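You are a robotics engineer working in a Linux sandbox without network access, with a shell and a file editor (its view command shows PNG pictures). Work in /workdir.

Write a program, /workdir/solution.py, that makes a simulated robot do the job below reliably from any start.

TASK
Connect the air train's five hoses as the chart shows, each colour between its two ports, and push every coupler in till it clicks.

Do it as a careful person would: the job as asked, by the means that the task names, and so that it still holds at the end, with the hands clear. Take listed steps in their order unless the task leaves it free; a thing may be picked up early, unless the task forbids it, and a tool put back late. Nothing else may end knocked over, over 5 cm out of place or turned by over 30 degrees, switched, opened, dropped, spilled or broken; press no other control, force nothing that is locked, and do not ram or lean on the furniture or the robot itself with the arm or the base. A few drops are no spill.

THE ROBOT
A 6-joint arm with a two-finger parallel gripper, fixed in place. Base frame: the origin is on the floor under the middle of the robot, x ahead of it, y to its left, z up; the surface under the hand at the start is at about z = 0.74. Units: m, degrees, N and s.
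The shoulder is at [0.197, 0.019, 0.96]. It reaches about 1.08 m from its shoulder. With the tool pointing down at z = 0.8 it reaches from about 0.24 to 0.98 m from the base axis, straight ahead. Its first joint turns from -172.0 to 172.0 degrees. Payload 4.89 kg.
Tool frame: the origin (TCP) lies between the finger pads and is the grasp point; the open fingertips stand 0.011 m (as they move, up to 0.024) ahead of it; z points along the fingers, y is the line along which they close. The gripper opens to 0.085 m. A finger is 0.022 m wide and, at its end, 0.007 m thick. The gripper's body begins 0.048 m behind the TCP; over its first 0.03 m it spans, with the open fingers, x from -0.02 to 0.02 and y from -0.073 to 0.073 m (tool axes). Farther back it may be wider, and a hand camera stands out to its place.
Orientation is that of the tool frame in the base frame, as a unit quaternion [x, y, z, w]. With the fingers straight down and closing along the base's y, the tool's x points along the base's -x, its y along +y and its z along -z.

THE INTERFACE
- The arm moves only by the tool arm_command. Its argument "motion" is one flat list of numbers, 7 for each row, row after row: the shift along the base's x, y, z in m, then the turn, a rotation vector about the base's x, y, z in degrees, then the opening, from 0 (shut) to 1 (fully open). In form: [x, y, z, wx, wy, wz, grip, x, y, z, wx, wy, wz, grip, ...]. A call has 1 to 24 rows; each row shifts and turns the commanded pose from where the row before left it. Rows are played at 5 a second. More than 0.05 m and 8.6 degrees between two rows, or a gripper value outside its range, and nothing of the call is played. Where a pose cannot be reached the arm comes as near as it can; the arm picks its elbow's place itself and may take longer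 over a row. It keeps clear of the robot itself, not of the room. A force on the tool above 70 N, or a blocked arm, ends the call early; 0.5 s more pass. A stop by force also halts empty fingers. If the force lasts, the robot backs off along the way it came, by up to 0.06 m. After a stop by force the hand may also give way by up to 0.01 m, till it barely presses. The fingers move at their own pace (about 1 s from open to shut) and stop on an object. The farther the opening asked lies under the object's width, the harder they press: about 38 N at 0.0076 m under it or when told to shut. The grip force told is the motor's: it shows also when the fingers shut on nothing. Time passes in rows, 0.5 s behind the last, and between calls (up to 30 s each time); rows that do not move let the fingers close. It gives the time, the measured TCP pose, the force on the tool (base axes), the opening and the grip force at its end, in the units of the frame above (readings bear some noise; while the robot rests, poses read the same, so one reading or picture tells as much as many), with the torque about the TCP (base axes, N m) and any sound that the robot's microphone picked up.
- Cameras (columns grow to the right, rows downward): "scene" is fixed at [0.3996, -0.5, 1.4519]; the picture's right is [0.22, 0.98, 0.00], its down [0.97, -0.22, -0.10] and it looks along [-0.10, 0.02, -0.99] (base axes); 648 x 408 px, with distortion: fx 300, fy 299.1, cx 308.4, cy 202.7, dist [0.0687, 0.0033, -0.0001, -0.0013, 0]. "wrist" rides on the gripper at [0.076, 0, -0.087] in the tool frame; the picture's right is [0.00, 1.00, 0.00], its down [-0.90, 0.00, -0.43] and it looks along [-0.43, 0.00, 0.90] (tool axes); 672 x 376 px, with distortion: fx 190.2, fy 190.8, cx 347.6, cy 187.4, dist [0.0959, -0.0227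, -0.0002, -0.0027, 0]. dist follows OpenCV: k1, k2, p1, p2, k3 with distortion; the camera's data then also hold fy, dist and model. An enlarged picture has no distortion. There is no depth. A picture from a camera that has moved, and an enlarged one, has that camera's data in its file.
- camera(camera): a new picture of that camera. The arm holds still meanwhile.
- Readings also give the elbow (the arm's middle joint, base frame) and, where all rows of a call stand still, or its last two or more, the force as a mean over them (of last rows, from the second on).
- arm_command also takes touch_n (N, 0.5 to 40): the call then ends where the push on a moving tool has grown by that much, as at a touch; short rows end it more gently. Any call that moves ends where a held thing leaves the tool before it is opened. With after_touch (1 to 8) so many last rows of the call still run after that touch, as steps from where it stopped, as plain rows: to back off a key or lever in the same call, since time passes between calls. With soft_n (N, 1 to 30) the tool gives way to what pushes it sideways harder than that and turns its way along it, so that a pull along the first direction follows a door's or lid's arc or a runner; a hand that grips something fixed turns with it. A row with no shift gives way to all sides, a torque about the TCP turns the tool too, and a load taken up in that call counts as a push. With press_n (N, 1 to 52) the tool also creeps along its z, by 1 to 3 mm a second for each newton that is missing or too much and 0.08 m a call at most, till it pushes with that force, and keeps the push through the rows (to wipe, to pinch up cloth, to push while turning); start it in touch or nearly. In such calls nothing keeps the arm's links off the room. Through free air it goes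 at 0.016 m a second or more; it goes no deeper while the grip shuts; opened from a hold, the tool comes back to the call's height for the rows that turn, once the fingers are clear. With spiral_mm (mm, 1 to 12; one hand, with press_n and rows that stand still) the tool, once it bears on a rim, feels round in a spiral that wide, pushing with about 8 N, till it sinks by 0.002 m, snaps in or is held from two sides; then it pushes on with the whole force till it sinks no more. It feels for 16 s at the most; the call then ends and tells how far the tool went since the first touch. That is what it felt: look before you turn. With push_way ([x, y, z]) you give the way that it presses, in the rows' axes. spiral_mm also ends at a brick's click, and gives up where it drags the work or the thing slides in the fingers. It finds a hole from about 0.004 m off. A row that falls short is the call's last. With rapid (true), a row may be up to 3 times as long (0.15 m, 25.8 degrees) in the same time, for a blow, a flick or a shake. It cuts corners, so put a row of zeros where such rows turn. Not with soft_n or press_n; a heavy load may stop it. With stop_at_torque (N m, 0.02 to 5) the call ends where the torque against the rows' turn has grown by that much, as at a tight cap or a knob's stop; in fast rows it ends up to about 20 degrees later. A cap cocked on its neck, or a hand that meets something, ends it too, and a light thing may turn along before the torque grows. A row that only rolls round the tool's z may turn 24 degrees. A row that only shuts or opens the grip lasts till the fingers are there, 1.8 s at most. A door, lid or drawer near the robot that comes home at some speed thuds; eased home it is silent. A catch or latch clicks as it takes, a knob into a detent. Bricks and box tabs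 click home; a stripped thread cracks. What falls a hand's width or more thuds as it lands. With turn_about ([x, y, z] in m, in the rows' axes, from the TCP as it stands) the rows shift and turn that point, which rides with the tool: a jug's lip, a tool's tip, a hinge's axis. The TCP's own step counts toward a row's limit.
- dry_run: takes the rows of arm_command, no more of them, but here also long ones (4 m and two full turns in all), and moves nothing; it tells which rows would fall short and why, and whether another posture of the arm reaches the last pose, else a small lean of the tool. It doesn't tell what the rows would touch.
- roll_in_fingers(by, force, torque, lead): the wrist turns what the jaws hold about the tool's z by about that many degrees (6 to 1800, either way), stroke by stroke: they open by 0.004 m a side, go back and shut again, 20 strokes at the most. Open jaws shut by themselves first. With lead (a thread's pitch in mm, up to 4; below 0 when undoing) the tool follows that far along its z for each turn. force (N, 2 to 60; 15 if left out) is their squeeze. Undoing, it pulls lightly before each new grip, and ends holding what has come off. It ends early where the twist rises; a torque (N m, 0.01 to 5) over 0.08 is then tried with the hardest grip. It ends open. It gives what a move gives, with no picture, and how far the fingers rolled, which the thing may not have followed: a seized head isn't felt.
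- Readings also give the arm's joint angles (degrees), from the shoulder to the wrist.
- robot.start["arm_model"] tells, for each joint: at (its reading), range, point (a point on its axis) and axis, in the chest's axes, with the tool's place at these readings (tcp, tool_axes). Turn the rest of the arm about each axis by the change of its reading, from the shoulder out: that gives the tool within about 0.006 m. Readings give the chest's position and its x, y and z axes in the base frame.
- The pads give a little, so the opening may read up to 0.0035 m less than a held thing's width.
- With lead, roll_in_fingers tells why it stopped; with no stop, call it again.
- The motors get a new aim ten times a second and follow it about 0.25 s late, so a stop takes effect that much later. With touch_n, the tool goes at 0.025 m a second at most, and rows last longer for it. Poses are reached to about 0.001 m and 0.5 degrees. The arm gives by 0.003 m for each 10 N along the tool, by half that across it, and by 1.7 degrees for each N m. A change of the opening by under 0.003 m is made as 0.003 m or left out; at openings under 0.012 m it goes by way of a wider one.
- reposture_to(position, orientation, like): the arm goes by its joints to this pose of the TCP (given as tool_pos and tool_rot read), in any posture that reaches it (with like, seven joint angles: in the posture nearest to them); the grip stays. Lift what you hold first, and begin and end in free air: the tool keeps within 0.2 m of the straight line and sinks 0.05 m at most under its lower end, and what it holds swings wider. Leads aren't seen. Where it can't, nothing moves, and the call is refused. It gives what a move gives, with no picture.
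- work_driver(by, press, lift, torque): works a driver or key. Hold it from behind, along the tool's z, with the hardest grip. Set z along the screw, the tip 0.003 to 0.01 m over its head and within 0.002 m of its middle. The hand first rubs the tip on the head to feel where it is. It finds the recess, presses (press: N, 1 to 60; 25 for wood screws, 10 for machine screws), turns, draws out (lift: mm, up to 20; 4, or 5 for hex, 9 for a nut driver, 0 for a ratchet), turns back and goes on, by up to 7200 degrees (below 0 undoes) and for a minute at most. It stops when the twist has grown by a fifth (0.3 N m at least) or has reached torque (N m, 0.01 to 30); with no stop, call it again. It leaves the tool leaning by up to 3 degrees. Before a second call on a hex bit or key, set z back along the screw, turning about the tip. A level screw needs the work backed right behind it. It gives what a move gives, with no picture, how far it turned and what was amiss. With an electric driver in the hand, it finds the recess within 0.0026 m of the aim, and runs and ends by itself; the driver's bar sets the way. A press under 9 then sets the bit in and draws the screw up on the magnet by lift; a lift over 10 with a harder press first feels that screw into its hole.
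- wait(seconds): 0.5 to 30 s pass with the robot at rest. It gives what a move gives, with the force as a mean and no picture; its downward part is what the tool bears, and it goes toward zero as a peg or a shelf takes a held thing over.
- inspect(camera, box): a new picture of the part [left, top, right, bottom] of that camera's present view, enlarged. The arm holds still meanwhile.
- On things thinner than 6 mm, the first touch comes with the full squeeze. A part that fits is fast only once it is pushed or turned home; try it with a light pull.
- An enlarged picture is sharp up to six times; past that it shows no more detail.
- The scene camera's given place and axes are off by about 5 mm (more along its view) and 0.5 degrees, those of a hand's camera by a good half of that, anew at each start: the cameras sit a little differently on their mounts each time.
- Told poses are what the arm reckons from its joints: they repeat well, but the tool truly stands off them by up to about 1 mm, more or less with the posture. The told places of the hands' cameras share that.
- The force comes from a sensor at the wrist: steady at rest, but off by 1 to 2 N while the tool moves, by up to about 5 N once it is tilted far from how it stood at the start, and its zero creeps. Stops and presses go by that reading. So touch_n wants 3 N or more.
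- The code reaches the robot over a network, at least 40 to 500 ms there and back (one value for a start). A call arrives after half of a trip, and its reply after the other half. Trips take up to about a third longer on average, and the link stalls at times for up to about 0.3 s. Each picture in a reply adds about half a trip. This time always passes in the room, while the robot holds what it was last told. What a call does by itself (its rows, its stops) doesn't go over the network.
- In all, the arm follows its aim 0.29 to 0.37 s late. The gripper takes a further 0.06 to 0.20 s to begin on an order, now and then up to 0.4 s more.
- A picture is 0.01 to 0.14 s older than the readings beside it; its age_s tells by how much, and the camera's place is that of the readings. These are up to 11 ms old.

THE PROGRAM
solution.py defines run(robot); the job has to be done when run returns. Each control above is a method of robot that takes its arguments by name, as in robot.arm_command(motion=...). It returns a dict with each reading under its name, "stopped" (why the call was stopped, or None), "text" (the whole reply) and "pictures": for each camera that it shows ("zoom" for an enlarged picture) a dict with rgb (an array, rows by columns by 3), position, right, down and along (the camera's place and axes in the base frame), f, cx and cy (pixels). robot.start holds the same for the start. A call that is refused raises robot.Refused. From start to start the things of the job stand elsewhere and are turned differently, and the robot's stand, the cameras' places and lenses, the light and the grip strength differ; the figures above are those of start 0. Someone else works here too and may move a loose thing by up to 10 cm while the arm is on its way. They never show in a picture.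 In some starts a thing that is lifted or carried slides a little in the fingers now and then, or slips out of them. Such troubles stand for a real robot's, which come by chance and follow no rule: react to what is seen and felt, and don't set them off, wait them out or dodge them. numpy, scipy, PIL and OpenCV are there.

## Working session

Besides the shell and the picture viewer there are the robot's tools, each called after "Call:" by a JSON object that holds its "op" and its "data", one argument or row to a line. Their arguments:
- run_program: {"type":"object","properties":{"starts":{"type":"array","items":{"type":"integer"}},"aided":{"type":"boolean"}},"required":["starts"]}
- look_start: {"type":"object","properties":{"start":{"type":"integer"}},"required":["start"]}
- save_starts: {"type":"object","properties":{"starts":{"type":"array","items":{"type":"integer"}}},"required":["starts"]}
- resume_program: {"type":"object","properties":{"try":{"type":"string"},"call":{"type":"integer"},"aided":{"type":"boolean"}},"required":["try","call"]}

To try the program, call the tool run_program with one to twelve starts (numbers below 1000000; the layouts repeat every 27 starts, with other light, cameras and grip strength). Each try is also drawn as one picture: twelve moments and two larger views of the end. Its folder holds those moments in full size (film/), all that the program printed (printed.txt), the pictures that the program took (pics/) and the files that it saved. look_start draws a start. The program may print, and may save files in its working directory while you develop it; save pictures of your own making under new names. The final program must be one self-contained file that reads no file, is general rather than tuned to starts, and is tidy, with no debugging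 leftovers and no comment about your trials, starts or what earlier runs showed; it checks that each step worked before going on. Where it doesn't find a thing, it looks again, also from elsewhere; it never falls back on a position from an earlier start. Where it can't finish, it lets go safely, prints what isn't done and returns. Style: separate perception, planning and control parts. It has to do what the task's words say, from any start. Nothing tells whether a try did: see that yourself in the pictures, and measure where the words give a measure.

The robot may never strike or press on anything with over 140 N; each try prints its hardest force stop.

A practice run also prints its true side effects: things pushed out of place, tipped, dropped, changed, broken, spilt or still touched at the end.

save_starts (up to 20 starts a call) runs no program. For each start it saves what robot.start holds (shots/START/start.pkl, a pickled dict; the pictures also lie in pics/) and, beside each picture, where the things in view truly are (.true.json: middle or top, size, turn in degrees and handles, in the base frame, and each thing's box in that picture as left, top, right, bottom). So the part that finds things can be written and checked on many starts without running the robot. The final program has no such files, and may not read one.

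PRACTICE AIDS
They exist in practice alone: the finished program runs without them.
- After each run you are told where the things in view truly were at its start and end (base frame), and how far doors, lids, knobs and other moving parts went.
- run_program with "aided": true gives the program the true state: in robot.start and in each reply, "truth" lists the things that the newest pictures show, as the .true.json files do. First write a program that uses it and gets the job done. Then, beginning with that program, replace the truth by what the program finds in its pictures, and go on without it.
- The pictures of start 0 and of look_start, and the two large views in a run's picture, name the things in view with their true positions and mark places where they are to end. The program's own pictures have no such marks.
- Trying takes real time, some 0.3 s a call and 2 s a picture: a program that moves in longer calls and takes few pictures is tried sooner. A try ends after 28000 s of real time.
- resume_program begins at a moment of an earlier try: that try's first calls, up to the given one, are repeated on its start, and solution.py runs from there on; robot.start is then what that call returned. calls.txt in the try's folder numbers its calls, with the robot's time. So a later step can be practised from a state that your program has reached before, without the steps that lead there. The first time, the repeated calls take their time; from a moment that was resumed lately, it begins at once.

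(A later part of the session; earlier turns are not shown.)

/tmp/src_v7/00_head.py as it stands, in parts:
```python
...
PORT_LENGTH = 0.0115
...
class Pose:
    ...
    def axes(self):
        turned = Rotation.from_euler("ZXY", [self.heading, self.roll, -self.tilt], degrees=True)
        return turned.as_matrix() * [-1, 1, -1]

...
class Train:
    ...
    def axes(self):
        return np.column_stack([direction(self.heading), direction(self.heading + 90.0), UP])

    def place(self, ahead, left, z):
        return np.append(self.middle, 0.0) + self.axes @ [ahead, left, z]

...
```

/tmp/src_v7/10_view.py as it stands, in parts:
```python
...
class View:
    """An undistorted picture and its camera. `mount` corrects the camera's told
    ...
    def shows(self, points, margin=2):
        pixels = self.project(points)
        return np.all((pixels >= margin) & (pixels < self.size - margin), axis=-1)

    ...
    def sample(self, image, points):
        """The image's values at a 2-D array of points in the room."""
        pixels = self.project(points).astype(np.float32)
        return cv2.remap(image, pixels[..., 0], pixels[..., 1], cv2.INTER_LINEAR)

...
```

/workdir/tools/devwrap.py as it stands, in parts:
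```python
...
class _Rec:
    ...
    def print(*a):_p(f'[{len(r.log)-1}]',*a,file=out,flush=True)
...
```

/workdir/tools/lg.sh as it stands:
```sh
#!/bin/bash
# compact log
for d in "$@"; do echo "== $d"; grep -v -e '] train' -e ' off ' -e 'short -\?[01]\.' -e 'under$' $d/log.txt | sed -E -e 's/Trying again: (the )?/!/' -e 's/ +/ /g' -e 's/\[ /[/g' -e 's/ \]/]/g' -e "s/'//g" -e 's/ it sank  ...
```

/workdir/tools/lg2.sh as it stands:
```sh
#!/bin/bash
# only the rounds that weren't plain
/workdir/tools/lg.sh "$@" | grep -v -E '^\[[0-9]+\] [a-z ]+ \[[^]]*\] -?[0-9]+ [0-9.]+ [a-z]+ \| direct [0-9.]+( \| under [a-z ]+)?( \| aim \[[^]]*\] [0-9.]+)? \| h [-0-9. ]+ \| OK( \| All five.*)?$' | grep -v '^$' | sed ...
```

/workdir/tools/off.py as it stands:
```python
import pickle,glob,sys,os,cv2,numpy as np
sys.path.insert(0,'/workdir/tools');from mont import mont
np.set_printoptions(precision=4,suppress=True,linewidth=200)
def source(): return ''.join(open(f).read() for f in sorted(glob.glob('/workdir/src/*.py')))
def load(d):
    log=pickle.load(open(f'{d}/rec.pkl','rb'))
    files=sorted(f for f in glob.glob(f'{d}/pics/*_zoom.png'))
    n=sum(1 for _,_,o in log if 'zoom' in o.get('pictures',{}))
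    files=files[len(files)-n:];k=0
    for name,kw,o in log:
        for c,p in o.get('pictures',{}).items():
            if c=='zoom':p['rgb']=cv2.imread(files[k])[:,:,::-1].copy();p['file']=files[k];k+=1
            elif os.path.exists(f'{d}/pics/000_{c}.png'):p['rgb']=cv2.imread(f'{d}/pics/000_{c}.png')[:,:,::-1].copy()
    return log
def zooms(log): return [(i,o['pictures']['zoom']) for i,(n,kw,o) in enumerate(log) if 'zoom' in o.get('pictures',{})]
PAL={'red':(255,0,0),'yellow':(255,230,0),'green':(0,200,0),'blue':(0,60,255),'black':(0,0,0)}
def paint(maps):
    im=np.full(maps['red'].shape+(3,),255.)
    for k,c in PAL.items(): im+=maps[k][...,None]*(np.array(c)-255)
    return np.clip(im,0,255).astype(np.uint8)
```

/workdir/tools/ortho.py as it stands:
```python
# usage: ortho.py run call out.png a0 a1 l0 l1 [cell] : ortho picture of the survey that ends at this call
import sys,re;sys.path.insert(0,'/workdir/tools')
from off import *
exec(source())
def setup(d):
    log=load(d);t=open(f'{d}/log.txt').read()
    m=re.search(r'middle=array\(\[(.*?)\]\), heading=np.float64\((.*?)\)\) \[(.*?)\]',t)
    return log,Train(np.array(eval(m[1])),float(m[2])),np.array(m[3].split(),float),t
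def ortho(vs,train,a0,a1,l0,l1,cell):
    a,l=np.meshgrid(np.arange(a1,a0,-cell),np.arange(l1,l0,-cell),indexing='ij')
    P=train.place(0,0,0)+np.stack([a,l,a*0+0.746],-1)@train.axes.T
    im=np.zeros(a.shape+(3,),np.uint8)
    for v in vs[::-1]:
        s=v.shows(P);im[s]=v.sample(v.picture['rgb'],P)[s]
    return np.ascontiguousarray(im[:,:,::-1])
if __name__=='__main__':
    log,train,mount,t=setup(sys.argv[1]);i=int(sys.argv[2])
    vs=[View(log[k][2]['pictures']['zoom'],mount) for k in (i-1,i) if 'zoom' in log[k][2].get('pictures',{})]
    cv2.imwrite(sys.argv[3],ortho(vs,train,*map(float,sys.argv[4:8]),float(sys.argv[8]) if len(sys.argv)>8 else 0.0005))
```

Call:
{"op": "run_program", "data": {
  "starts": [73,74,55,56,57,58,59,60,61,62,63,64]
}}

```text
start 73: the program ran to its end; ended at 721 s after 263 calls; force stops 0; side effects: none; picture: runs/034_start73/film.png
truly, at the start (base frame, m): red hose middle [0.543, -0.193, 0.744]; red coupler middle [0.41, -0.279, 0.747], turned -51.0 degrees; red coupler middle [0.437, -0.311, 0.747], turned 132.0 degrees; blue hose middle [0.139, -0.579, 0.744]; blue coupler middle [0.156, -0.421, 0.747], turned -14.0 degrees; blue coupler middle [0.197, -0.431, 0.747], turned 167.0 degrees; green hose middle [0.634, -0.263, 0.744]; green coupler middle [0.496, -0.344, 0.747], turned 128.0 degrees; green coupler middle [0.522, -0.377, 0.747], turned -52.0 degrees; yellow hose middle [0.235, -0.697, 0.765]; yellow coupler middle [0.285, -0.563, 0.747], turned 174.0 degrees; yellow coupler middle [0.326, -0.569, 0.747], turned 173.0 degrees; black hose middle [0.399, -0.231, 0.744]; black coupler middle [0.259, -0.295, 0.747], turned 113.0 degrees; black coupler middle [0.275, -0.334, 0.747],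 turned -69.0 degrees
truly, at the end (base frame, m): red hose middle [0.295, -0.448, 0.759]; red coupler middle [0.324, -0.629, 0.782], turned 43.0 degrees; red coupler middle [0.476, -0.476, 0.782], turned -132.0 degrees; blue hose middle [0.353, -0.438, 0.766]; blue coupler middle [0.578, -0.374, 0.782], turned -143.0 degrees; blue coupler middle [0.29, -0.663, 0.782], turned -136.0 degrees; green hose middle [0.317, -0.487, 0.763]; green coupler middle [0.239, -0.714, 0.782], turned -131.0 degrees; green coupler middle [0.544, -0.408, 0.782], turned -133.0 degrees; yellow hose middle [0.216, -0.537, 0.767]; yellow coupler middle [0.408, -0.544, 0.782], turned -139.0 degrees; yellow coupler middle [0.205, -0.748, 0.782], turned -141.0 degrees; black hose middle [0.422, -0.36, 0.764]; black coupler middle [0.374, -0.578, 0.782], turned -135.0 degrees; black coupler middle [0.646, -0.307, 0.782], turned -135.0 degrees
[263] All five hoses are connected and clicked home.
[263] cpu 31.6

start 74: the program ran to its end; ended at 874 s after 338 calls; force stops 0; side effects: none; picture: runs/034_start74/film.png
truly, at the start (base frame, m): red hose middle [0.533, -0.367, 0.746]; red coupler middle [0.477, -0.519, 0.747], turned -13.0 degrees; red coupler middle [0.553, -0.527, 0.747], turned -1.0 degrees; blue hose middle [0.187, -0.622, 0.744]; blue coupler middle [0.269, -0.481, 0.747], turned -40.0 degrees; blue coupler middle [0.284, -0.505, 0.747], turned 155.0 degrees; green hose middle [0.574, -0.32, 0.748]; green coupler middle [0.457, -0.43, 0.747], turned 131.0 degrees; green coupler middle [0.515, -0.458, 0.748], turned 145.0 degrees; yellow hose middle [0.255, -0.545, 0.749]; yellow coupler middle [0.382, -0.465, 0.748], turned -15.0 degrees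; yellow coupler middle [0.406, -0.49, 0.748], turned -86.0 degrees; black hose middle [0.589, -0.256, 0.747]; black coupler middle [0.427, -0.28, 0.747], turned 107.0 degrees; black coupler middle [0.449, -0.328, 0.748], turned -16.0 degrees
truly, at the end (base frame, m): red hose middle [0.411, -0.491, 0.763]; red coupler middle [0.43, -0.664, 0.782], turned -172.0 degrees; red coupler middle [0.582, -0.512, 0.782], turned -173.0 degrees; blue hose middle [0.459, -0.473, 0.769]; blue coupler middle [0.684, -0.41, 0.782], turned -145.0 degrees; blue coupler middle [0.396, -0.698, 0.782], turned -135.0 degrees; green hose middle [0.422, -0.521, 0.766]; green coupler middle [0.65, -0.444, 0.782], turned -136.0 degrees; green coupler middle [0.345, -0.749, 0.782], turned -140.0 degrees; yellow hose middle [0.315, -0.583, 0.76]; yellow coupler middle [0.311, -0.783, 0.782], turned -105.0 degrees; yellow coupler middle [0.514, -0.579, 0.782], turned -127.0 degrees; black hose middle [0.532, -0.391, 0.759]; black coupler middle [0.481, -0.613, 0.782], turned 32.0 degrees; black coupler middle [0.752, -0.342, 0.782], turned 25.0 degrees
[338] All five hoses are connected and clicked home.
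[338] cpu 30.3

start 55: the program ran to its end; ended at 812 s after 290 calls; force stops 0; side effects: none; picture: runs/034_start55/film.png
truly, at the start (base frame, m): red hose middle [0.604, -0.12, 0.744]; red coupler middle [0.551, -0.27, 0.747], turned 177.0 degrees; red coupler middle [0.592, -0.279, 0.747], turned -15.0 degrees; blue hose middle [0.286, -0.584, 0.744]; blue coupler middle [0.323, -0.428, 0.747], turned -21.0 degrees; blue coupler middle [0.362, -0.443, 0.747], turned 160.0 degrees; green hose middle [0.708, -0.249, 0.744]; green coupler middle [0.634, -0.39, 0.747], turned 160.0 degrees; green coupler middle [0.673, -0.404, 0.747], turned -21.0 degrees; yellow hose middle [0.305, -0.776, 0.744]; yellow coupler middle [0.366, -0.632, 0.747], turned 159.0 degrees; yellow coupler middle [0.404, -0.65, 0.747], turned 160.0 degrees; black hose middle [0.619, -0.254, 0.748]; black coupler middle [0.467, -0.289, 0.747], turned 109.0 degrees; black coupler middle [0.48, -0.329, 0.747], turned 110.0 degrees
truly, at the end (base frame, m): red hose middle [0.433, -0.449, 0.763]; red coupler middle [0.465, -0.629, 0.782], turned -86.0 degrees; red coupler middle [0.618, -0.476, 0.782], turned -135.0 degrees; blue hose middle [0.494, -0.438, 0.764]; blue coupler middle [0.719, -0.375, 0.782], turned 49.0 degrees; blue coupler middle [0.431, -0.663, 0.782], turned -137.0 degrees; green hose middle [0.458, -0.486, 0.766]; green coupler middle [0.38, -0.713, 0.782], turned -136.0 degrees; green coupler middle [0.685, -0.408, 0.782], turned -133.0 degrees; yellow hose middle [0.351, -0.542, 0.759]; yellow coupler middle [0.55, -0.544, 0.782], turned 114.0 degrees; yellow coupler middle [0.346, -0.748, 0.782], turned 166.0 degrees; black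 hose middle [0.562, -0.356, 0.759]; black coupler middle [0.516, -0.578, 0.782], turned -12.0 degrees; black coupler middle [0.787, -0.307, 0.782], turned -130.0 degrees
[290] All five hoses are connected and clicked home.
[290] cpu 37.7

start 56: the program ran to its end; ended at 695 s after 264 calls; force stops 0; side effects: none; picture: runs/034_start56/film.png
truly, at the start (base frame, m): red hose middle [0.741, -0.227, 0.744]; red coupler middle [0.582, -0.244, 0.747], turned -78.0 degrees; red coupler middle [0.592, -0.284, 0.747], turned 105.0 degrees; blue hose middle [0.168, -0.536, 0.743]; blue coupler middle [0.308, -0.46, 0.747], turned -71.0 degrees; blue coupler middle [0.323, -0.499, 0.747], turned 111.0 degrees; green hose middle [0.654, -0.365, 0.744]; green coupler middle [0.518, -0.448, 0.747], turned 129.0 degrees; green coupler middle [0.544, -0.48, 0.747], turned -52.0 degrees; yellow hose middle [0.318, -0.776, 0.744]; yellow coupler middle [0.388, -0.634, 0.747], turned 167.0 degrees; yellow coupler middle [0.424, -0.656, 0.747], turned 153.0 degrees; black hose middle [0.577, -0.125, 0.744]; black coupler middle [0.47, -0.243, 0.747], turned 146.0 degrees; black coupler middle [0.505, -0.267, 0.747], turned -35.0 degrees
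truly, at the end (base frame, m): red hose middle [0.434, -0.449, 0.762]; red coupler middle [0.465, -0.629, 0.782], turned 44.0 degrees; red coupler middle [0.618, -0.476, 0.782], turned -136.0 degrees; blue hose middle [0.495, -0.438, 0.762]; blue coupler middle [0.719, -0.375, 0.782], turned -142.0 degrees; blue coupler middle [0.431, -0.663, 0.782], turned -141.0 degrees; green hose middle [0.458, -0.486, 0.764]; green coupler middle [0.38, -0.714, 0.782], turned -121.0 degrees; green coupler middle [0.685, -0.408, 0.782], turned 39.0 degrees; yellow hose middle [0.352, -0.545, 0.761]; yellow coupler middle [0.55, -0.544, 0.782], turned 69.0 degrees; yellow coupler middle [0.346, -0.748, 0.782], turned 46.0 degrees; black hose middle [0.567, -0.358, 0.759]; black coupler middle [0.516, -0.578, 0.782], turned -130.0 degrees; black coupler middle [0.787, -0.307, 0.782], turned 41.0 degrees
[264] All five hoses are connected and clicked home.
[264] cpu 37.4

start 57: the program ran to its end; ended at 935 s after 302 calls; force stops 0; side effects: none; picture: runs/034_start57/film.png
truly, at the start (base frame, m): red hose middle [0.572, -0.315, 0.744]; red coupler middle [0.451, -0.403, 0.747], turned 140.0 degrees; red coupler middle [0.47, -0.441, 0.747], turned -88.0 degrees; blue hose middle [0.176, -0.38, 0.737]; blue coupler middle [0.325, -0.326, 0.748], turned 96.0 degrees; blue coupler middle [0.334, -0.367, 0.747], turned 102.0 degrees; green hose middle [0.744, -0.268, 0.744]; green coupler middle [0.604, -0.329, 0.747], turned 110.0 degrees; green coupler middle [0.618, -0.368, 0.747], turned -72.0 degrees; yellow hose middle [0.27, -0.423, 0.745]; yellow coupler middle [0.394, -0.326, 0.747], turned 123.0 degrees; yellow coupler middle [0.416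, -0.361, 0.747], turned -64.0 degrees; black hose middle [0.505, -0.112, 0.744]; black coupler middle [0.383, -0.215, 0.747], turned 138.0 degrees; black coupler middle [0.414, -0.243, 0.747], turned -43.0 degrees
truly, at the end (base frame, m): red hose middle [0.389, -0.427, 0.761]; red coupler middle [0.43, -0.594, 0.782], turned 44.0 degrees; red coupler middle [0.582, -0.441, 0.782], turned -154.0 degrees; blue hose middle [0.465, -0.398, 0.762]; blue coupler middle [0.684, -0.339, 0.782], turned 44.0 degrees; blue coupler middle [0.396, -0.627, 0.782], turned -141.0 degrees; green hose middle [0.42, -0.451, 0.772]; green coupler middle [0.345, -0.678, 0.782], turned 30.0 degrees; green coupler middle [0.65, -0.373, 0.782], turned -136.0 degrees; yellow hose middle [0.316, -0.506, 0.761]; yellow coupler middle [0.514, -0.509, 0.782], turned 42.0 degrees; yellow coupler middle [0.311, -0.712, 0.782], turned -138.0 degrees; black hose middle [0.53, -0.319, 0.762]; black coupler middle [0.481, -0.542, 0.782], turned -113.0 degrees; black coupler middle [0.752, -0.271, 0.782], turned -132.0 degrees
[302] All five hoses are connected and clicked home.
[302] cpu 33.4

start 58: the program ran to its end; ended at 768 s after 284 calls; force stops 0; side effects: none; picture: runs/034_start58/film.png
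truly, at the start (base frame, m): red hose middle [0.599, -0.299, 0.746]; red coupler middle [0.468, -0.389, 0.747], turned -47.0 degrees; red coupler middle [0.498, -0.419, 0.747], turned 138.0 degrees; blue hose middle [0.187, -0.618, 0.748]; blue coupler middle [0.191, -0.46, 0.748], turned 156.0 degrees; blue coupler middle [0.215, -0.462, 0.748], turned 164.0 degrees; green hose middle [0.754, -0.234, 0.744]; green coupler middle [0.601, -0.28, 0.747], turned 115.0 degrees; green coupler middle [0.619, -0.318, 0.747], turned -70.0 degrees; yellow hose middle [0.239, -0.573, 0.745]; yellow coupler middle [0.342, -0.454, 0.747], turned 129.0 degrees; yellow coupler middle [0.372, -0.483, 0.747], turned 130.0 degrees; black hose middle [0.543, -0.217, 0.744]; black coupler middle [0.401, -0.291, 0.747], turned 125.0 degrees; black coupler middle [0.425, -0.325, 0.747], turned -55.0 degrees
truly, at the end (base frame, m): red hose middle [0.405, -0.407, 0.755]; red coupler middle [0.429, -0.594, 0.782], turned -131.0 degrees; red coupler middle [0.582, -0.441, 0.782], turned -128.0 degrees; blue hose middle [0.458, -0.403, 0.766]; blue coupler middle [0.684, -0.339, 0.782], turned 47.0 degrees; blue coupler middle [0.396, -0.627, 0.782], turned 44.0 degrees; green hose middle [0.423, -0.451, 0.764]; green coupler middle [0.345, -0.678, 0.782], turned -152.0 degrees; green coupler middle [0.65, -0.373, 0.782], turned -118.0 degrees; yellow hose middle [0.313, -0.512, 0.763]; yellow coupler middle [0.311, -0.712, 0.782], turned -138.0 degrees; yellow coupler middle [0.514, -0.509, 0.782], turned -158.0 degrees; black hose middle [0.532, -0.321, 0.762]; black coupler middle [0.481, -0.543, 0.782], turned -133.0 degrees; black coupler middle [0.752, -0.271, 0.782], turned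 -133.0 degrees
[284] All five hoses are connected and clicked home.
[284] cpu 44.3

start 59: the program ran to its end; ended at 671 s after 246 calls; force stops 0; side effects: none; picture: runs/034_start59/film.png
truly, at the start (base frame, m): red hose middle [0.581, -0.213, 0.744]; red coupler middle [0.435, -0.277, 0.747], turned -60.0 degrees; red coupler middle [0.457, -0.313, 0.747], turned 123.0 degrees; blue hose middle [0.179, -0.42, 0.744]; blue coupler middle [0.295, -0.311, 0.747], turned -55.0 degrees; blue coupler middle [0.32, -0.345, 0.747], turned 126.0 degrees; green hose middle [0.723, -0.193, 0.744]; green coupler middle [0.591, -0.282, 0.747], turned 132.0 degrees; green coupler middle [0.619, -0.313, 0.747], turned -49.0 degrees; yellow hose middle [0.314, -0.548, 0.744]; yellow coupler middle [0.398, -0.413, 0.747], turned -42.0 degrees; yellow coupler middle [0.43, -0.439, 0.747], turned 142.0 degrees; black hose middle [0.469, -0.115, 0.744]; black coupler middle [0.347, -0.218, 0.747], turned 138.0 degrees; black coupler middle [0.378, -0.246, 0.747], turned -43.0 degrees
truly, at the end (base frame, m): red hose middle [0.398, -0.343, 0.762]; red coupler middle [0.429, -0.523, 0.782], turned -135.0 degrees; red coupler middle [0.582, -0.37, 0.782], turned -135.0 degrees; blue hose middle [0.46, -0.333, 0.762]; blue coupler middle [0.684, -0.269, 0.782], turned -140.0 degrees; blue coupler middle [0.396, -0.557, 0.782], turned 48.0 degrees; green hose middle [0.423, -0.381, 0.763]; green coupler middle [0.345, -0.608, 0.782], turned -134.0 degrees; green coupler middle [0.65, -0.303, 0.782], turned -134.0 degrees; yellow hose middle [0.314, -0.442, 0.758]; yellow coupler middle [0.514, -0.438, 0.782], turned -138.0 degrees; yellow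 coupler middle [0.311, -0.642, 0.782], turned -137.0 degrees; black hose middle [0.536, -0.244, 0.758]; black coupler middle [0.48, -0.471, 0.782], turned -128.0 degrees; black coupler middle [0.751, -0.201, 0.782], turned -133.0 degrees
[246] All five hoses are connected and clicked home.
[246] cpu 28.2

start 60: the program ran to its end; ended at 746 s after 237 calls; force stops 0; side effects: none; picture: runs/034_start60/film.png
truly, at the start (base frame, m): red hose middle [0.619, -0.435, 0.76]; red coupler middle [0.472, -0.482, 0.747], turned -72.0 degrees; red coupler middle [0.485, -0.521, 0.747], turned -73.0 degrees; blue hose middle [0.131, -0.483, 0.73]; blue coupler middle [0.285, -0.44, 0.748], turned 92.0 degrees; blue coupler middle [0.285, -0.484, 0.748], turned 91.0 degrees; green hose middle [0.721, -0.322, 0.744]; green coupler middle [0.57, -0.371, 0.747], turned 116.0 degrees; green coupler middle [0.588, -0.409, 0.747], turned -65.0 degrees; yellow hose middle [0.241, -0.519, 0.744]; yellow coupler middle [0.372, -0.43, 0.747], turned -63.0 degrees; yellow coupler middle [0.391, -0.467, 0.747], turned 120.0 degrees; black hose middle [0.643, -0.195, 0.744]; black coupler middle [0.487, -0.23, 0.747], turned 111.0 degrees; black coupler middle [0.502, -0.269, 0.747], turned -70.0 degrees
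truly, at the end (base frame, m): red hose middle [0.444, -0.465, 0.776]; red coupler middle [0.429, -0.664, 0.782], turned 47.0 degrees; red coupler middle [0.582, -0.512, 0.782], turned -134.0 degrees; blue hose middle [0.46, -0.474, 0.764]; blue coupler middle [0.684, -0.41, 0.782], turned 45.0 degrees; blue coupler middle [0.396, -0.698, 0.782], turned -152.0 degrees; green hose middle [0.423, -0.521, 0.768]; green coupler middle [0.345, -0.749, 0.782], turned 43.0 degrees; green coupler middle [0.65, -0.444, 0.782], turned -133.0 degrees; yellow hose middle [0.314, -0.582, 0.759]; yellow coupler middle [0.514, -0.58, 0.782], turned -153.0 degrees; yellow coupler middle [0.311, -0.783, 0.782], turned 58.0 degrees; black hose middle [0.524, -0.396, 0.77]; black coupler middle [0.48, -0.613, 0.782], turned -130.0 degrees; black coupler middle [0.752, -0.342, 0.782], turned -131.0 degrees
[237] All five hoses are connected and clicked home.
[237] cpu 27.4

start 61: the program ran to its end; ended at 664 s after 251 calls; force stops 0; side effects: none; picture: runs/034_start61/film.png
truly, at the start (base frame, m): red hose middle [0.529, -0.319, 0.744]; red coupler middle [0.432, -0.444, 0.747], turned 150.0 degrees; red coupler middle [0.468, -0.466, 0.747], turned -28.0 degrees; blue hose middle [0.224, -0.656, 0.744]; blue coupler middle [0.284, -0.508, 0.747], turned -30.0 degrees; blue coupler middle [0.32, -0.529, 0.747], turned 151.0 degrees; green hose middle [0.665, -0.413, 0.744]; green coupler middle [0.52, -0.478, 0.747], turned 122.0 degrees; green coupler middle [0.542, -0.514, 0.747], turned -58.0 degrees; yellow hose middle [0.378, -0.771, 0.778]; yellow coupler middle [0.408, -0.625, 0.747], turned 158.0 degrees; yellow coupler middle [0.447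, -0.64, 0.747], turned 161.0 degrees; black hose middle [0.58, -0.237, 0.746]; black coupler middle [0.436, -0.314, 0.747], turned 119.0 degrees; black coupler middle [0.493, -0.376, 0.748], turned 12.0 degrees
truly, at the end (base frame, m): red hose middle [0.434, -0.52, 0.761]; red coupler middle [0.465, -0.7, 0.782], turned -133.0 degrees; red coupler middle [0.617, -0.547, 0.782], turned -135.0 degrees; blue hose middle [0.494, -0.509, 0.769]; blue coupler middle [0.719, -0.445, 0.782], turned -137.0 degrees; blue coupler middle [0.431, -0.734, 0.782], turned -137.0 degrees; green hose middle [0.458, -0.557, 0.764]; green coupler middle [0.38, -0.784, 0.782], turned -131.0 degrees; green coupler middle [0.685, -0.479, 0.782], turned -133.0 degrees; yellow hose middle [0.343, -0.62, 0.765]; yellow coupler middle [0.55, -0.615, 0.782], turned 46.0 degrees; yellow coupler middle [0.346, -0.818, 0.782], turned -136.0 degrees; black hose middle [0.567, -0.429, 0.759]; black coupler middle [0.516, -0.649, 0.782], turned -132.0 degrees; black coupler middle [0.787, -0.378, 0.782], turned -132.0 degrees
[251] All five hoses are connected and clicked home.
[251] cpu 30.8

start 62: the program ran to its end; ended at 647 s after 240 calls; force stops 0; side effects: none; picture: runs/034_start62/film.png
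truly, at the start (base frame, m): red hose middle [0.731, -0.402, 0.748]; red coupler middle [0.581, -0.452, 0.747], turned 140.0 degrees; red coupler middle [0.601, -0.489, 0.747], turned -99.0 degrees; blue hose middle [0.337, -0.454, 0.74]; blue coupler middle [0.488, -0.403, 0.747], turned 99.0 degrees; blue coupler middle [0.495, -0.445, 0.747], turned 101.0 degrees; green hose middle [0.775, -0.271, 0.744]; green coupler middle [0.705, -0.414, 0.747], turned 166.0 degrees; green coupler middle [0.745, -0.427, 0.747], turned -3.0 degrees; yellow hose middle [0.492, -0.693, 0.744]; yellow coupler middle [0.551, -0.546, 0.747], turned 168.0 degrees; yellow coupler middle [0.589, -0.565, 0.747], turned 156.0 degrees; black hose middle [0.739, -0.159, 0.744]; black coupler middle [0.607, -0.249, 0.747], turned 132.0 degrees; black coupler middle [0.635, -0.28, 0.747], turned -49.0 degrees
truly, at the end (base frame, m): red hose middle [0.539, -0.483, 0.759]; red coupler middle [0.571, -0.664, 0.782], turned -131.0 degrees; red coupler middle [0.724, -0.512, 0.782], turned -124.0 degrees; blue hose middle [0.601, -0.475, 0.76]; blue coupler middle [0.825, -0.41, 0.782], turned 56.0 degrees; blue coupler middle [0.537, -0.698, 0.782], turned 46.0 degrees; green hose middle [0.564, -0.52, 0.768]; green coupler middle [0.486, -0.749, 0.782], turned 43.0 degrees; green coupler middle [0.791, -0.444, 0.782], turned -135.0 degrees; yellow hose middle [0.457, -0.581, 0.759]; yellow coupler middle [0.656, -0.58, 0.782], turned -140.0 degrees; yellow coupler middle [0.452, -0.783, 0.782], turned 46.0 degrees; black hose middle [0.671, -0.393, 0.764]; black coupler middle [0.622, -0.613, 0.782], turned -140.0 degrees; black coupler middle [0.893, -0.342, 0.782], turned 16.0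 degrees
[240] All five hoses are connected and clicked home.
[240] cpu 33.7

start 63: the program ran to its end; ended at 736 s after 240 calls; force stops 0; side effects: none; picture: runs/034_start63/film.png
truly, at the start (base frame, m): red hose middle [0.665, -0.355, 0.744]; red coupler middle [0.594, -0.47, 0.747], turned 125.0 degrees; red coupler middle [0.617, -0.505, 0.747], turned -75.0 degrees; blue hose middle [0.312, -0.569, 0.744]; blue coupler middle [0.361, -0.417, 0.747], turned -26.0 degrees; blue coupler middle [0.399, -0.436, 0.747], turned 155.0 degrees; green hose middle [0.801, -0.233, 0.744]; green coupler middle [0.688, -0.345, 0.747], turned 143.0 degrees; green coupler middle [0.721, -0.371, 0.747], turned -38.0 degrees; yellow hose middle [0.391, -0.666, 0.744]; yellow coupler middle [0.476, -0.532, 0.747], turned -42.0 degrees; yellow coupler middle [0.508, -0.559, 0.747], turned 141.0 degrees; black hose middle [0.585, -0.259, 0.744]; black coupler middle [0.498, -0.393, 0.747], turned 155.0 degrees; black coupler middle [0.536, -0.411, 0.747], turned -26.0 degrees
truly, at the end (base frame, m): red hose middle [0.515, -0.462, 0.761]; red coupler middle [0.688, -0.476, 0.782], turned -134.0 degrees; red coupler middle [0.536, -0.629, 0.782], turned 45.0 degrees; blue hose middle [0.564, -0.438, 0.768]; blue coupler middle [0.79, -0.374, 0.782], turned 42.0 degrees; blue coupler middle [0.502, -0.663, 0.782], turned -135.0 degrees; green hose middle [0.529, -0.486, 0.763]; green coupler middle [0.451, -0.714, 0.782], turned -103.0 degrees; green coupler middle [0.756, -0.409, 0.782], turned -126.0 degrees; yellow hose middle [0.42, -0.548, 0.758]; yellow coupler middle [0.62, -0.544, 0.782], turned 47.0 degrees; yellow coupler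 middle [0.417, -0.747, 0.782], turned -159.0 degrees; black hose middle [0.638, -0.358, 0.759]; black coupler middle [0.587, -0.578, 0.782], turned 15.0 degrees; black coupler middle [0.858, -0.307, 0.782], turned -129.0 degrees
[240] All five hoses are connected and clicked home.
[240] cpu 33.9

start 64: the program ran to its end; ended at 717 s after 266 calls; force stops 0; side effects: none; picture: runs/034_start64/film.png
truly, at the start (base frame, m): red hose middle [0.734, -0.161, 0.744]; red coupler middle [0.601, -0.248, 0.748], turned 140.0 degrees; red coupler middle [0.629, -0.28, 0.747], turned 134.0 degrees; blue hose middle [0.293, -0.395, 0.743]; blue coupler middle [0.431, -0.314, 0.747], turned 113.0 degrees; blue coupler middle [0.447, -0.353, 0.747], turned 113.0 degrees; green hose middle [0.678, -0.363, 0.744]; green coupler middle [0.542, -0.445, 0.747], turned 129.0 degrees; green coupler middle [0.568, -0.478, 0.747], turned -52.0 degrees; yellow hose middle [0.325, -0.6, 0.744]; yellow coupler middle [0.437, -0.487, 0.747], turned -55.0 degrees; yellow coupler middle [0.463, -0.521, 0.747], turned 129.0 degrees; black hose middle [0.562, -0.243, 0.744]; black coupler middle [0.554, -0.332, 0.747], turned 101.0 degrees; black coupler middle [0.562, -0.373, 0.747], turned -80.0 degrees
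truly, at the end (base frame, m): red hose middle [0.469, -0.414, 0.761]; red coupler middle [0.5, -0.594, 0.782], turned -127.0 degrees; red coupler middle [0.653, -0.441, 0.782], turned -148.0 degrees; blue hose middle [0.531, -0.404, 0.761]; blue coupler middle [0.754, -0.339, 0.782], turned 55.0 degrees; blue coupler middle [0.466, -0.627, 0.782], turned 51.0 degrees; green hose middle [0.493, -0.451, 0.763]; green coupler middle [0.415, -0.678, 0.782], turned -125.0 degrees; green coupler middle [0.72, -0.373, 0.782], turned -120.0 degrees; yellow hose middle [0.384, -0.512, 0.76]; yellow coupler middle [0.585, -0.509, 0.782], turned -136.0 degrees; yellow coupler middle [0.381, -0.712, 0.782], turned -131.0 degrees; black hose middle [0.597, -0.343, 0.767]; black coupler middle [0.551, -0.543, 0.782], turned -135.0 degrees; black coupler middle [0.823, -0.271, 0.782], turned -142.0 degrees
[266] All five hoses are connected and clicked home.
[266] cpu 37.1
```

```bash
cd /workdir; n=$(ls runs | tail -1 | cut -c1-3); tools/lg2.sh runs/${n}_* 2>&1 | grep -E '==|!|anew|slide|fell|off|push|port' | cut -c1-190
```

```text
== runs/034_start55
[38] black gas counter in [-0.15 0.08] 52 0.98 rrbbggyyk | direct 0.84 | rise stopped 0.06 stopped in row 4: the held thing left the tool | !black coupler slipped out.
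[49] black gas counter in [-0.14 0.09] 60 0.95 rrbbggyyk | direct 0.84 | rise stopped 0.10 stopped in row 9: the held thing left the tool | !black coupler slipped out.
[86] yellow oil trap in [-0.13 -0.23] 127 0.98 rrbbggyy | tight 0.87+ | aim [-0.24 -0.28] 0 | fell short Pose(position=array([0.24, -0.58, 1.35]), heading=np.float64(-44.99), tilt=np.float64
== runs/034_start56
[157] yellow cylinder out [-0.19 -0.24] -68 0.98 rry | direct 0.87 | rise stopped 0.14 stopped in row 13: the held thing left the tool | !yellow coupler slipped out.
[184] red drier in [-0.19 0.20] -120 0.99 rr | direct 0.83 | under black | aim [-0.26 0.10] 0 | hoist stopped [-0.19 0.20 0.82] [-0.1 1.1 0.1] stopped in row 6: the held thing left the tool;
[217] red pump out [-0.29 0.08] 90 0.98 r | direct 0.83 | rise stopped 0.06 stopped in row 4: the held thing left the tool | !red coupler slipped out.
== runs/034_start57
[208] green cylinder in [-0.14 0.19] -135 0.77 gg | direct 0.65 | under black | aim [-0.19 -0.04] 0 | hoist stopped [-0.14 0.19 0.91] [0.4 -1.6 -2.4] stopped in row 17: the force on the tool
[259] green flowmeter out [-0.28 -0.03] 75 0.91 g | direct 0.79 | h -1.1 12.7 0.7 | OK | push [] [3.7 0.1 0.8]
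== runs/034_start58
[74] green flowmeter out [-0.22 -0.04] 67 0.96 bbgyykk | direct 0.81 | h 0.4 -2.5 0.75 | !green coupler didnt go into flowmeter out.
[222] yellow cylinder out [-0.09 -0.11] -8 0.99 yy | direct 0.93 | under green | aim [-0.18 -0.10] 0 | h -11.8 6.2 0.97 | push [] [9.4 -0.5 -5.7] | h -11.9 6.3 0.97 | OK
== runs/034_start59
== runs/034_start60
[194] black gas counter in [-0.19 0.14] 67 0.94 k | direct 0.83 | under red | h -1.6 12.6 0.77 | OK | push [] [5.9 0.3 1.4]
== runs/034_start61
[51] yellow oil trap in [-0.09 -0.15] 113 0.98 rrbbggyy | direct 0.88 | aim [-0.12 -0.21] 0 | hoist stopped [-0.09 -0.15 0.79] [1.3 1.3 -0.5] stopped in row 4: the held thing left the tool; 
== runs/034_start62
== runs/034_start63
== runs/034_start64
== runs/034_start73
[139] blue flowmeter in [-0.27 -0.13] 120 0.84 bbkk | direct 0.79 | under yellow | aim [-0.23 -0.04] 0 | fell short Pose(position=array([0.28, -0.42, 1.33]), heading=np.float64(-45.40), tilt
== runs/034_start74
[225] blue drier out [-0.19 -0.01] -60 0.97 b | direct 0.79 | h -12.6 -2.5 0.81 | !blue coupler didnt go into drier out.
[244] blue drier out [-0.04 -0.07] -45 0.9 b | draw to [-0.17 -0.17] -81 | hose 8 [-0.08 -0.02]+++++ | !fingers came down on something.
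[295] blue drier out [-0.16 -0.16] -82 0.85 b | direct 0.76 | h -2.4 18.4 0.58 | OK | push [] [5.3 0.8 1.6]
```

```bash
cd /workdir && cat > /tmp/t2.py <<'E'
import sys,glob,json;sys.path.insert(0,'/workdir/tools')
from ortho import *
runs={}
for d in sorted(glob.glob('runs/02[569]_*')+glob.glob('runs/034_*')):
    n=int(d.split('start')[1]);runs[n]=d
print(sorted({n%27 for n in runs}),len(runs))
strips={};charts={}
for n,d in sorted(runs.items()):
    log,train,mount,t=setup(d)
    i=int(re.search(r'\[(\d+)\] train',t)[1])
    zs=[p for k,p in zooms(log) if k<=i]
    vs=[View(p,mount) for p in zs[-5:]]
    z,l=np.meshgrid(np.arange(0.83,0.745,-0.0007),np.arange(0.36,-0.36,-0.0007),indexing='ij')
    P=train.place(0,0,0)+np.stack([z*0+PORT_LENGTH+0.003,l,z],-1)@train.axes.T
    im=np.zeros(z.shape+(3,),np.uint8)
    for v in (vs[1],vs[3],vs[2],vs[0],vs[4]):
        s=v.shows(P);im[s]=v.sample(v.picture['rgb'],P)[s]
    strips[n]=im[:,:,::-1]
    f=sorted(glob.glob(d+'/film/*'))
    charts[n]=f
pickle.dump((strips,charts),open('/tmp/strips.pkl','wb'))
print(charts[n][:3],cv2.imread(charts[n][0]).shape)
seen={}
for n in sorted(strips): seen.setdefault(n%27,n)
ims=[cv2.putText(strips[n][:75].copy(),str(n),(2,70),0,0.6,(0,0,255),2) for k,n in sorted(seen.items())]
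cv2.imwrite('/tmp/a.png',np.vstack(ims[:14]));cv2.imwrite('/tmp/b.png',np.vstack(ims[14:]))
E
python3 /tmp/t2.py
```

```text
[0, 1, 2, 3, 4, 5, 6, 7, 8, 9, 10, 11, 12, 13, 14, 15, 16, 17, 18, 19, 20, 21, 22, 23, 24, 25, 26] 40
['runs/034_start74/film/00_0s.png', 'runs/034_start74/film/01_31s.png', 'runs/034_start74/film/02_79s.png'] (400, 640, 3)
```

View /tmp/a.png

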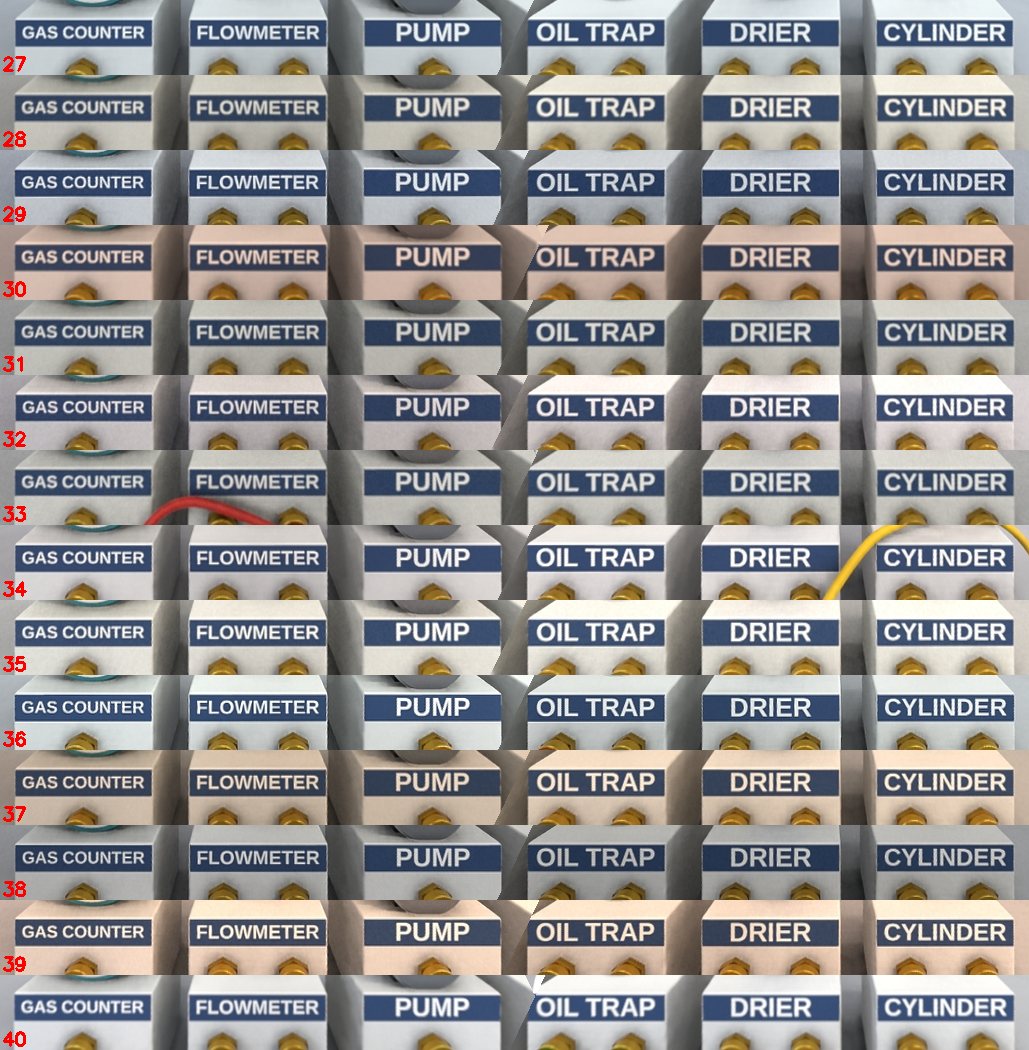

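View /tmp/b.png

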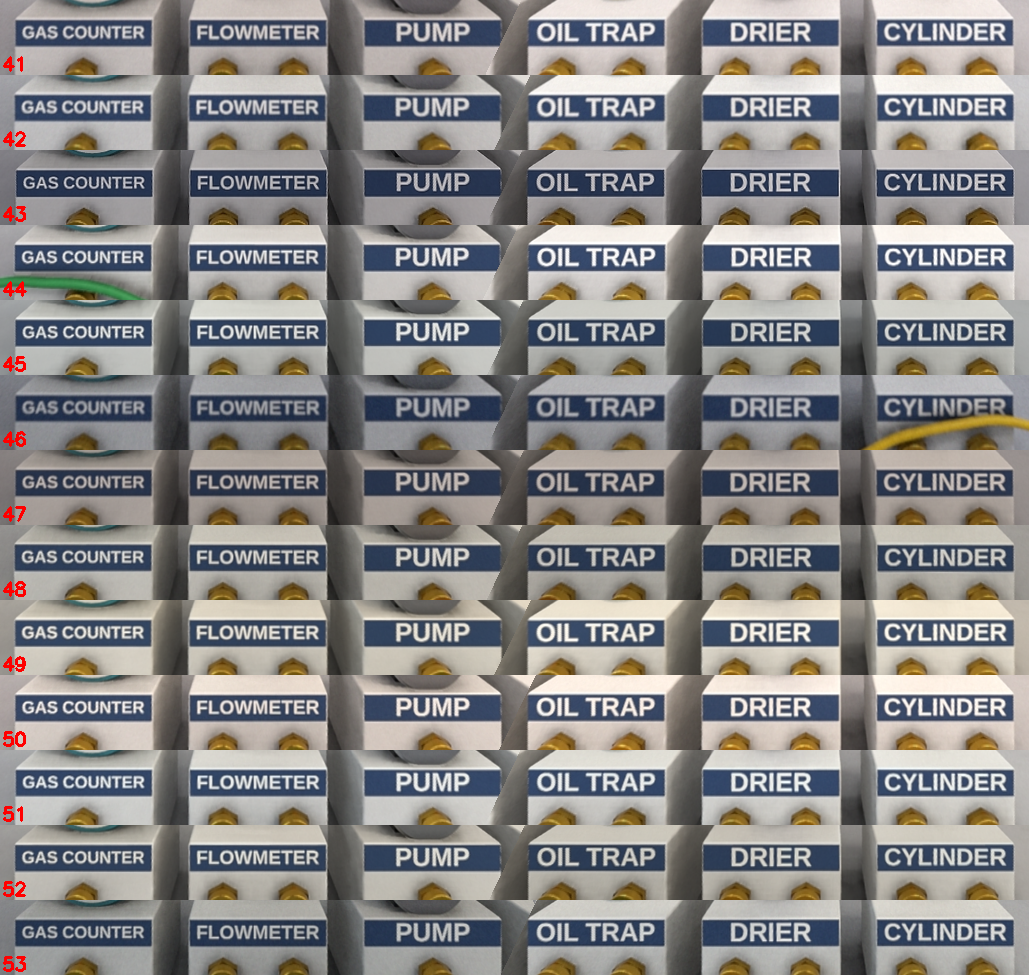

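```bash
cd /workdir && cat > /tmp/t3.py <<'E'
import pickle,cv2,numpy as np
strips,charts=pickle.load(open('/tmp/strips.pkl','rb'))
seen={}
for n in sorted(strips): seen.setdefault(n%27,n)
ims=[cv2.putText(strips[n][88:].copy(),str(n),(2,25),0,0.6,(0,0,255),2) for k,n in sorted(seen.items())]
cv2.imwrite('/tmp/a.png',np.vstack(ims))
ims=[]
for k,n in sorted(seen.items()):
    im=cv2.imread(charts[n][0])[40:260,380:640]
    ims.append(cv2.putText(im.copy(),str(n),(2,25),0,0.6,(0,0,255),2))
ims+=[ims[0]*0]*3
cv2.imwrite('/tmp/b.png',np.vstack([np.hstack(ims[i:i+6]) for i in range(0,30,6)]))
E
python3 /tmp/t3.py
```

```text
(no output)
```

View /tmp/a.png

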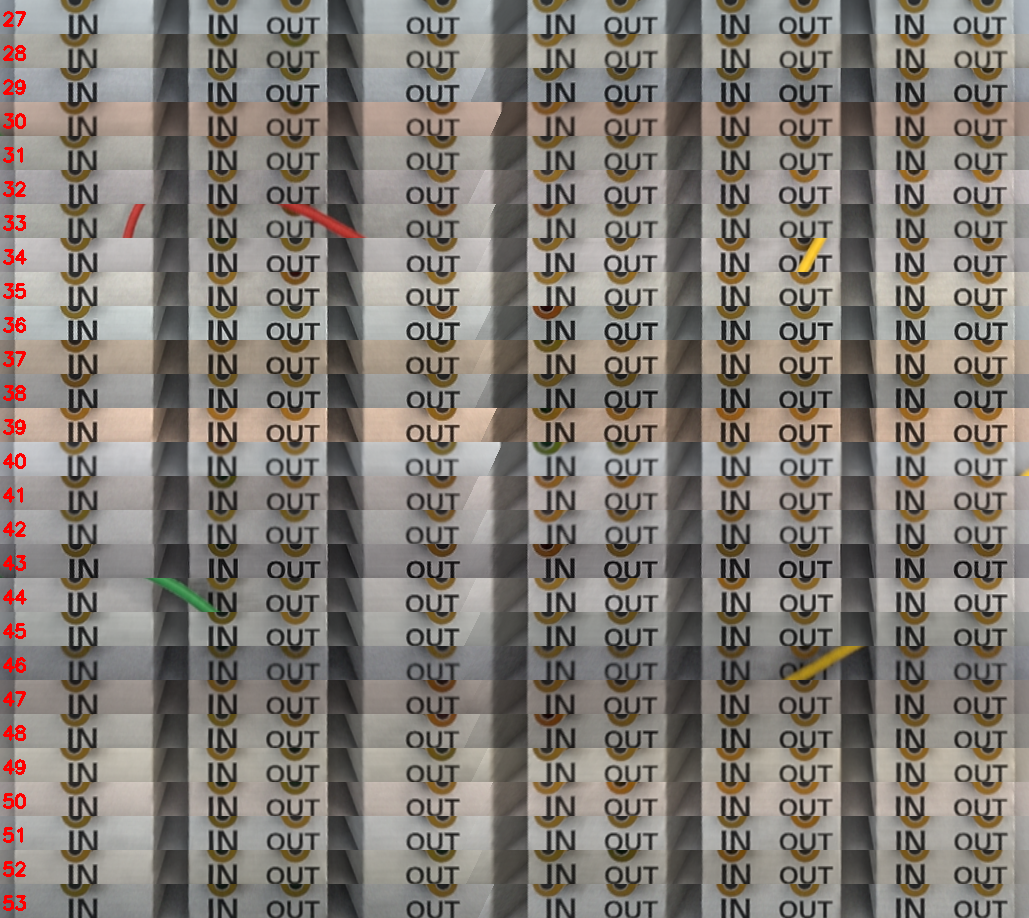

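View /tmp/b.png

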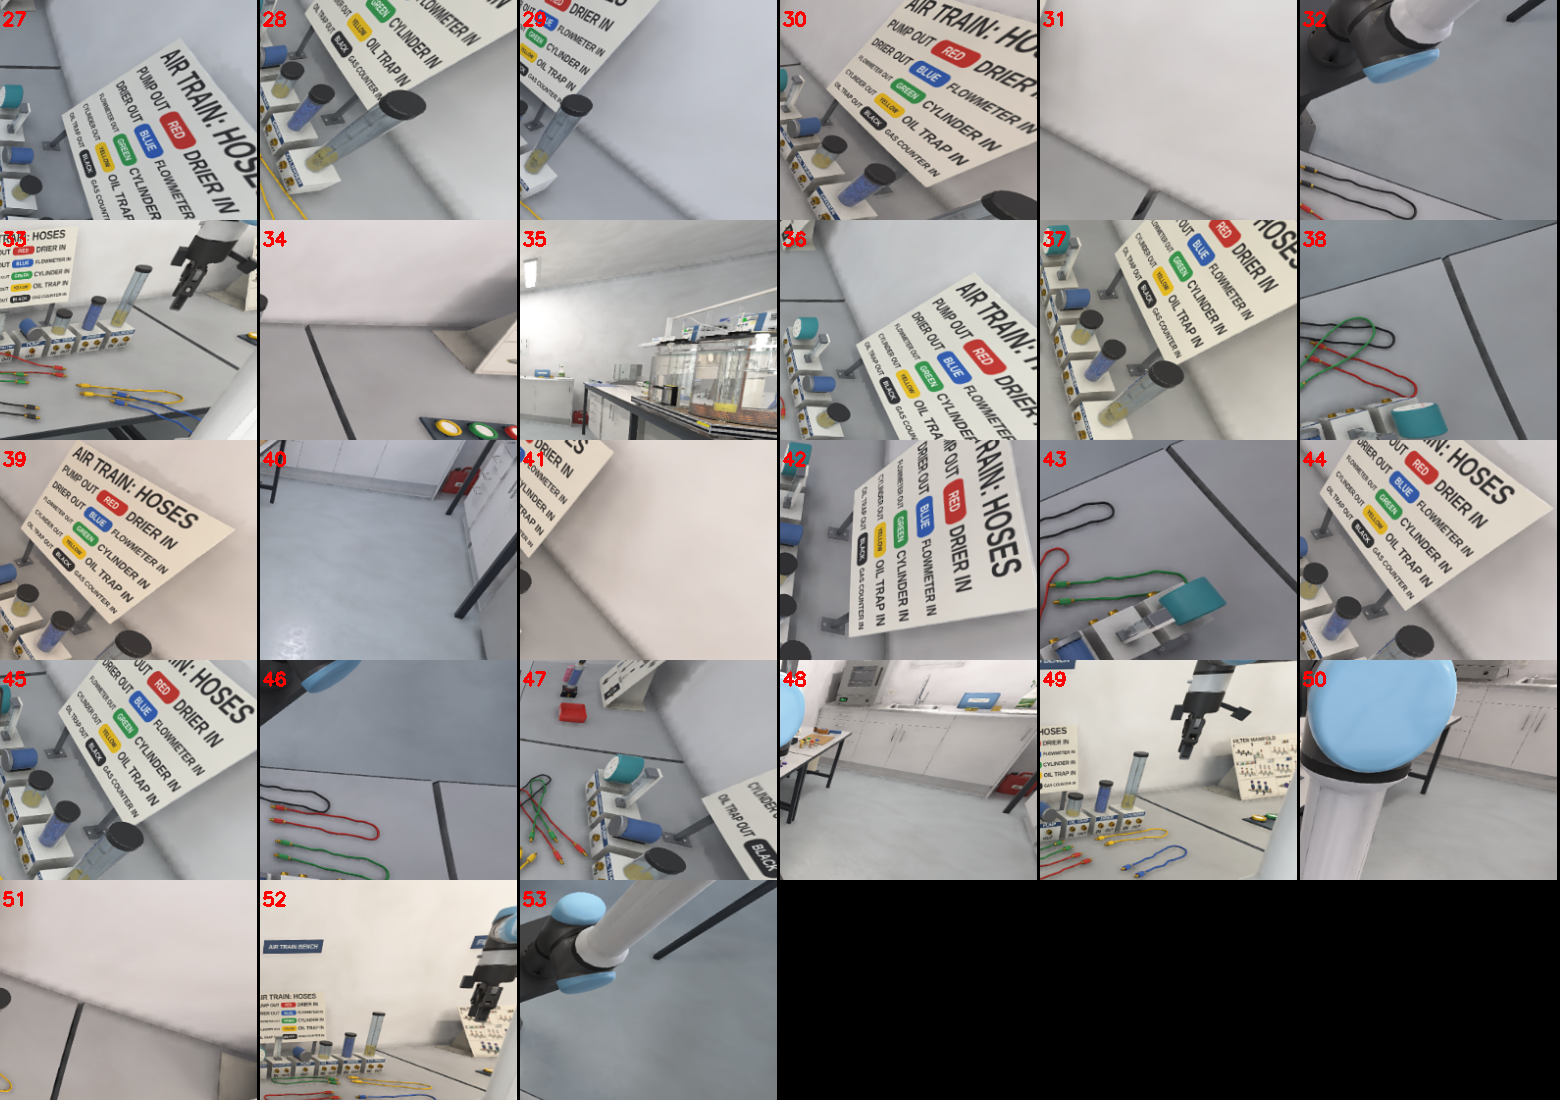

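```bash
cd /workdir && cat > /tmp/t4.py <<'E'
import pickle,cv2,numpy as np,glob,os
strips,charts=pickle.load(open('/tmp/strips.pkl','rb'))
ref=cv2.imread(charts[39][0])
src=np.float32([[380+72,40+2],[380+235,40+90],[380+112,40+182],[380+20,40+90]])
W,Hh=250,170
Hm=cv2.getPerspectiveTransform(src,np.float32([[0,0],[W*2,0],[W*2,Hh*2],[0,Hh*2]]))
flat=cv2.warpPerspective(ref,Hm,(W*2,Hh*2),flags=cv2.INTER_CUBIC)
aff=cv2.AffineFeature_create(cv2.SIFT_create(3000))
k0,d0=aff.detectAndCompute(cv2.cvtColor(flat,cv2.COLOR_BGR2GRAY),None)
sift=cv2.SIFT_create()
best={}
for n in sorted(charts):
    d=os.path.dirname(os.path.dirname(charts[n][0]))
    for f in [d+'/pics/000_scene.png']+charts[n][1:12:3]+sorted(glob.glob(d+'/pics/*_zoom.png'))[:1]:
        im=cv2.resize(cv2.imread(f),None,fx=2,fy=2,interpolation=cv2.INTER_CUBIC)
        k,de=sift.detectAndCompute(cv2.cvtColor(im,cv2.COLOR_BGR2GRAY),None)
        if de is None or len(k)<10: continue
        m=[a for a,b in cv2.FlannBasedMatcher({'algorithm':1,'trees':4},{}).knnMatch(de,d0,k=2) if a.distance<230]
        if len(m)<10: continue
        Hn,inl=cv2.findHomography(np.float32([k[a.queryIdx].pt for a in m]),np.float32([k0[a.trainIdx].pt for a in m]),cv2.RANSAC,5.0)
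        if Hn is None: continue
        w=cv2.warpPerspective(im,Hn,(W*2,Hh*2))
        g=lambda x:(lambda y:y-cv2.GaussianBlur(y,(0,0),12))(cv2.GaussianBlur(cv2.cvtColor(x,cv2.COLOR_BGR2GRAY).astype(np.float32),(0,0),2))
        c=np.corrcoef(g(w).ravel(),g(flat).ravel())[0,1]
        if c>best.get(n%27,(0,))[0]: best[n%27]=(c,n,cv2.resize(w,(W,Hh),interpolation=cv2.INTER_AREA))
ims=[cv2.putText(best[k][2].copy(),f'{k}',(2,16),0,0.55,(0,0,255),2) if k in best else np.zeros((Hh,W,3),np.uint8) for k in range(30)]
cv2.imwrite('/tmp/b.png',np.vstack([np.hstack(ims[i:i+6]) for i in range(0,30,6)]))
print({k:round(v[0],2) for k,v in sorted(best.items())})
E
timeout 550 python3 /tmp/t4.py 2>&1 | tail -2
```

```text
{0: np.float64(0.91), 1: np.float64(0.64), 2: np.float64(0.92), 3: np.float64(0.86), 4: np.float64(0.96), 5: np.float64(0.59), 6: np.float64(0.97), 7: np.float64(0.98), 8: np.float64(0.95), 9: np.float64(0.84), 10: np.float64(0.86), 11: np.float64(0.36), 12: np.float64(0.98), 13: np.float64(0.68), 14: np.float64(0.81), 15: np.float64(0.95), 16: np.float64(0.25), 17: np.float64(0.96), 18: np.float64(0.94), 19: np.float64(0.54), 20: np.float64(0.66), 21: np.float64(0.78), 22: np.float64(0.9), 23: np.float64(0.82), 24: np.float64(0.86), 25: np.float64(0.76), 26: np.float64(0.56)}
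```

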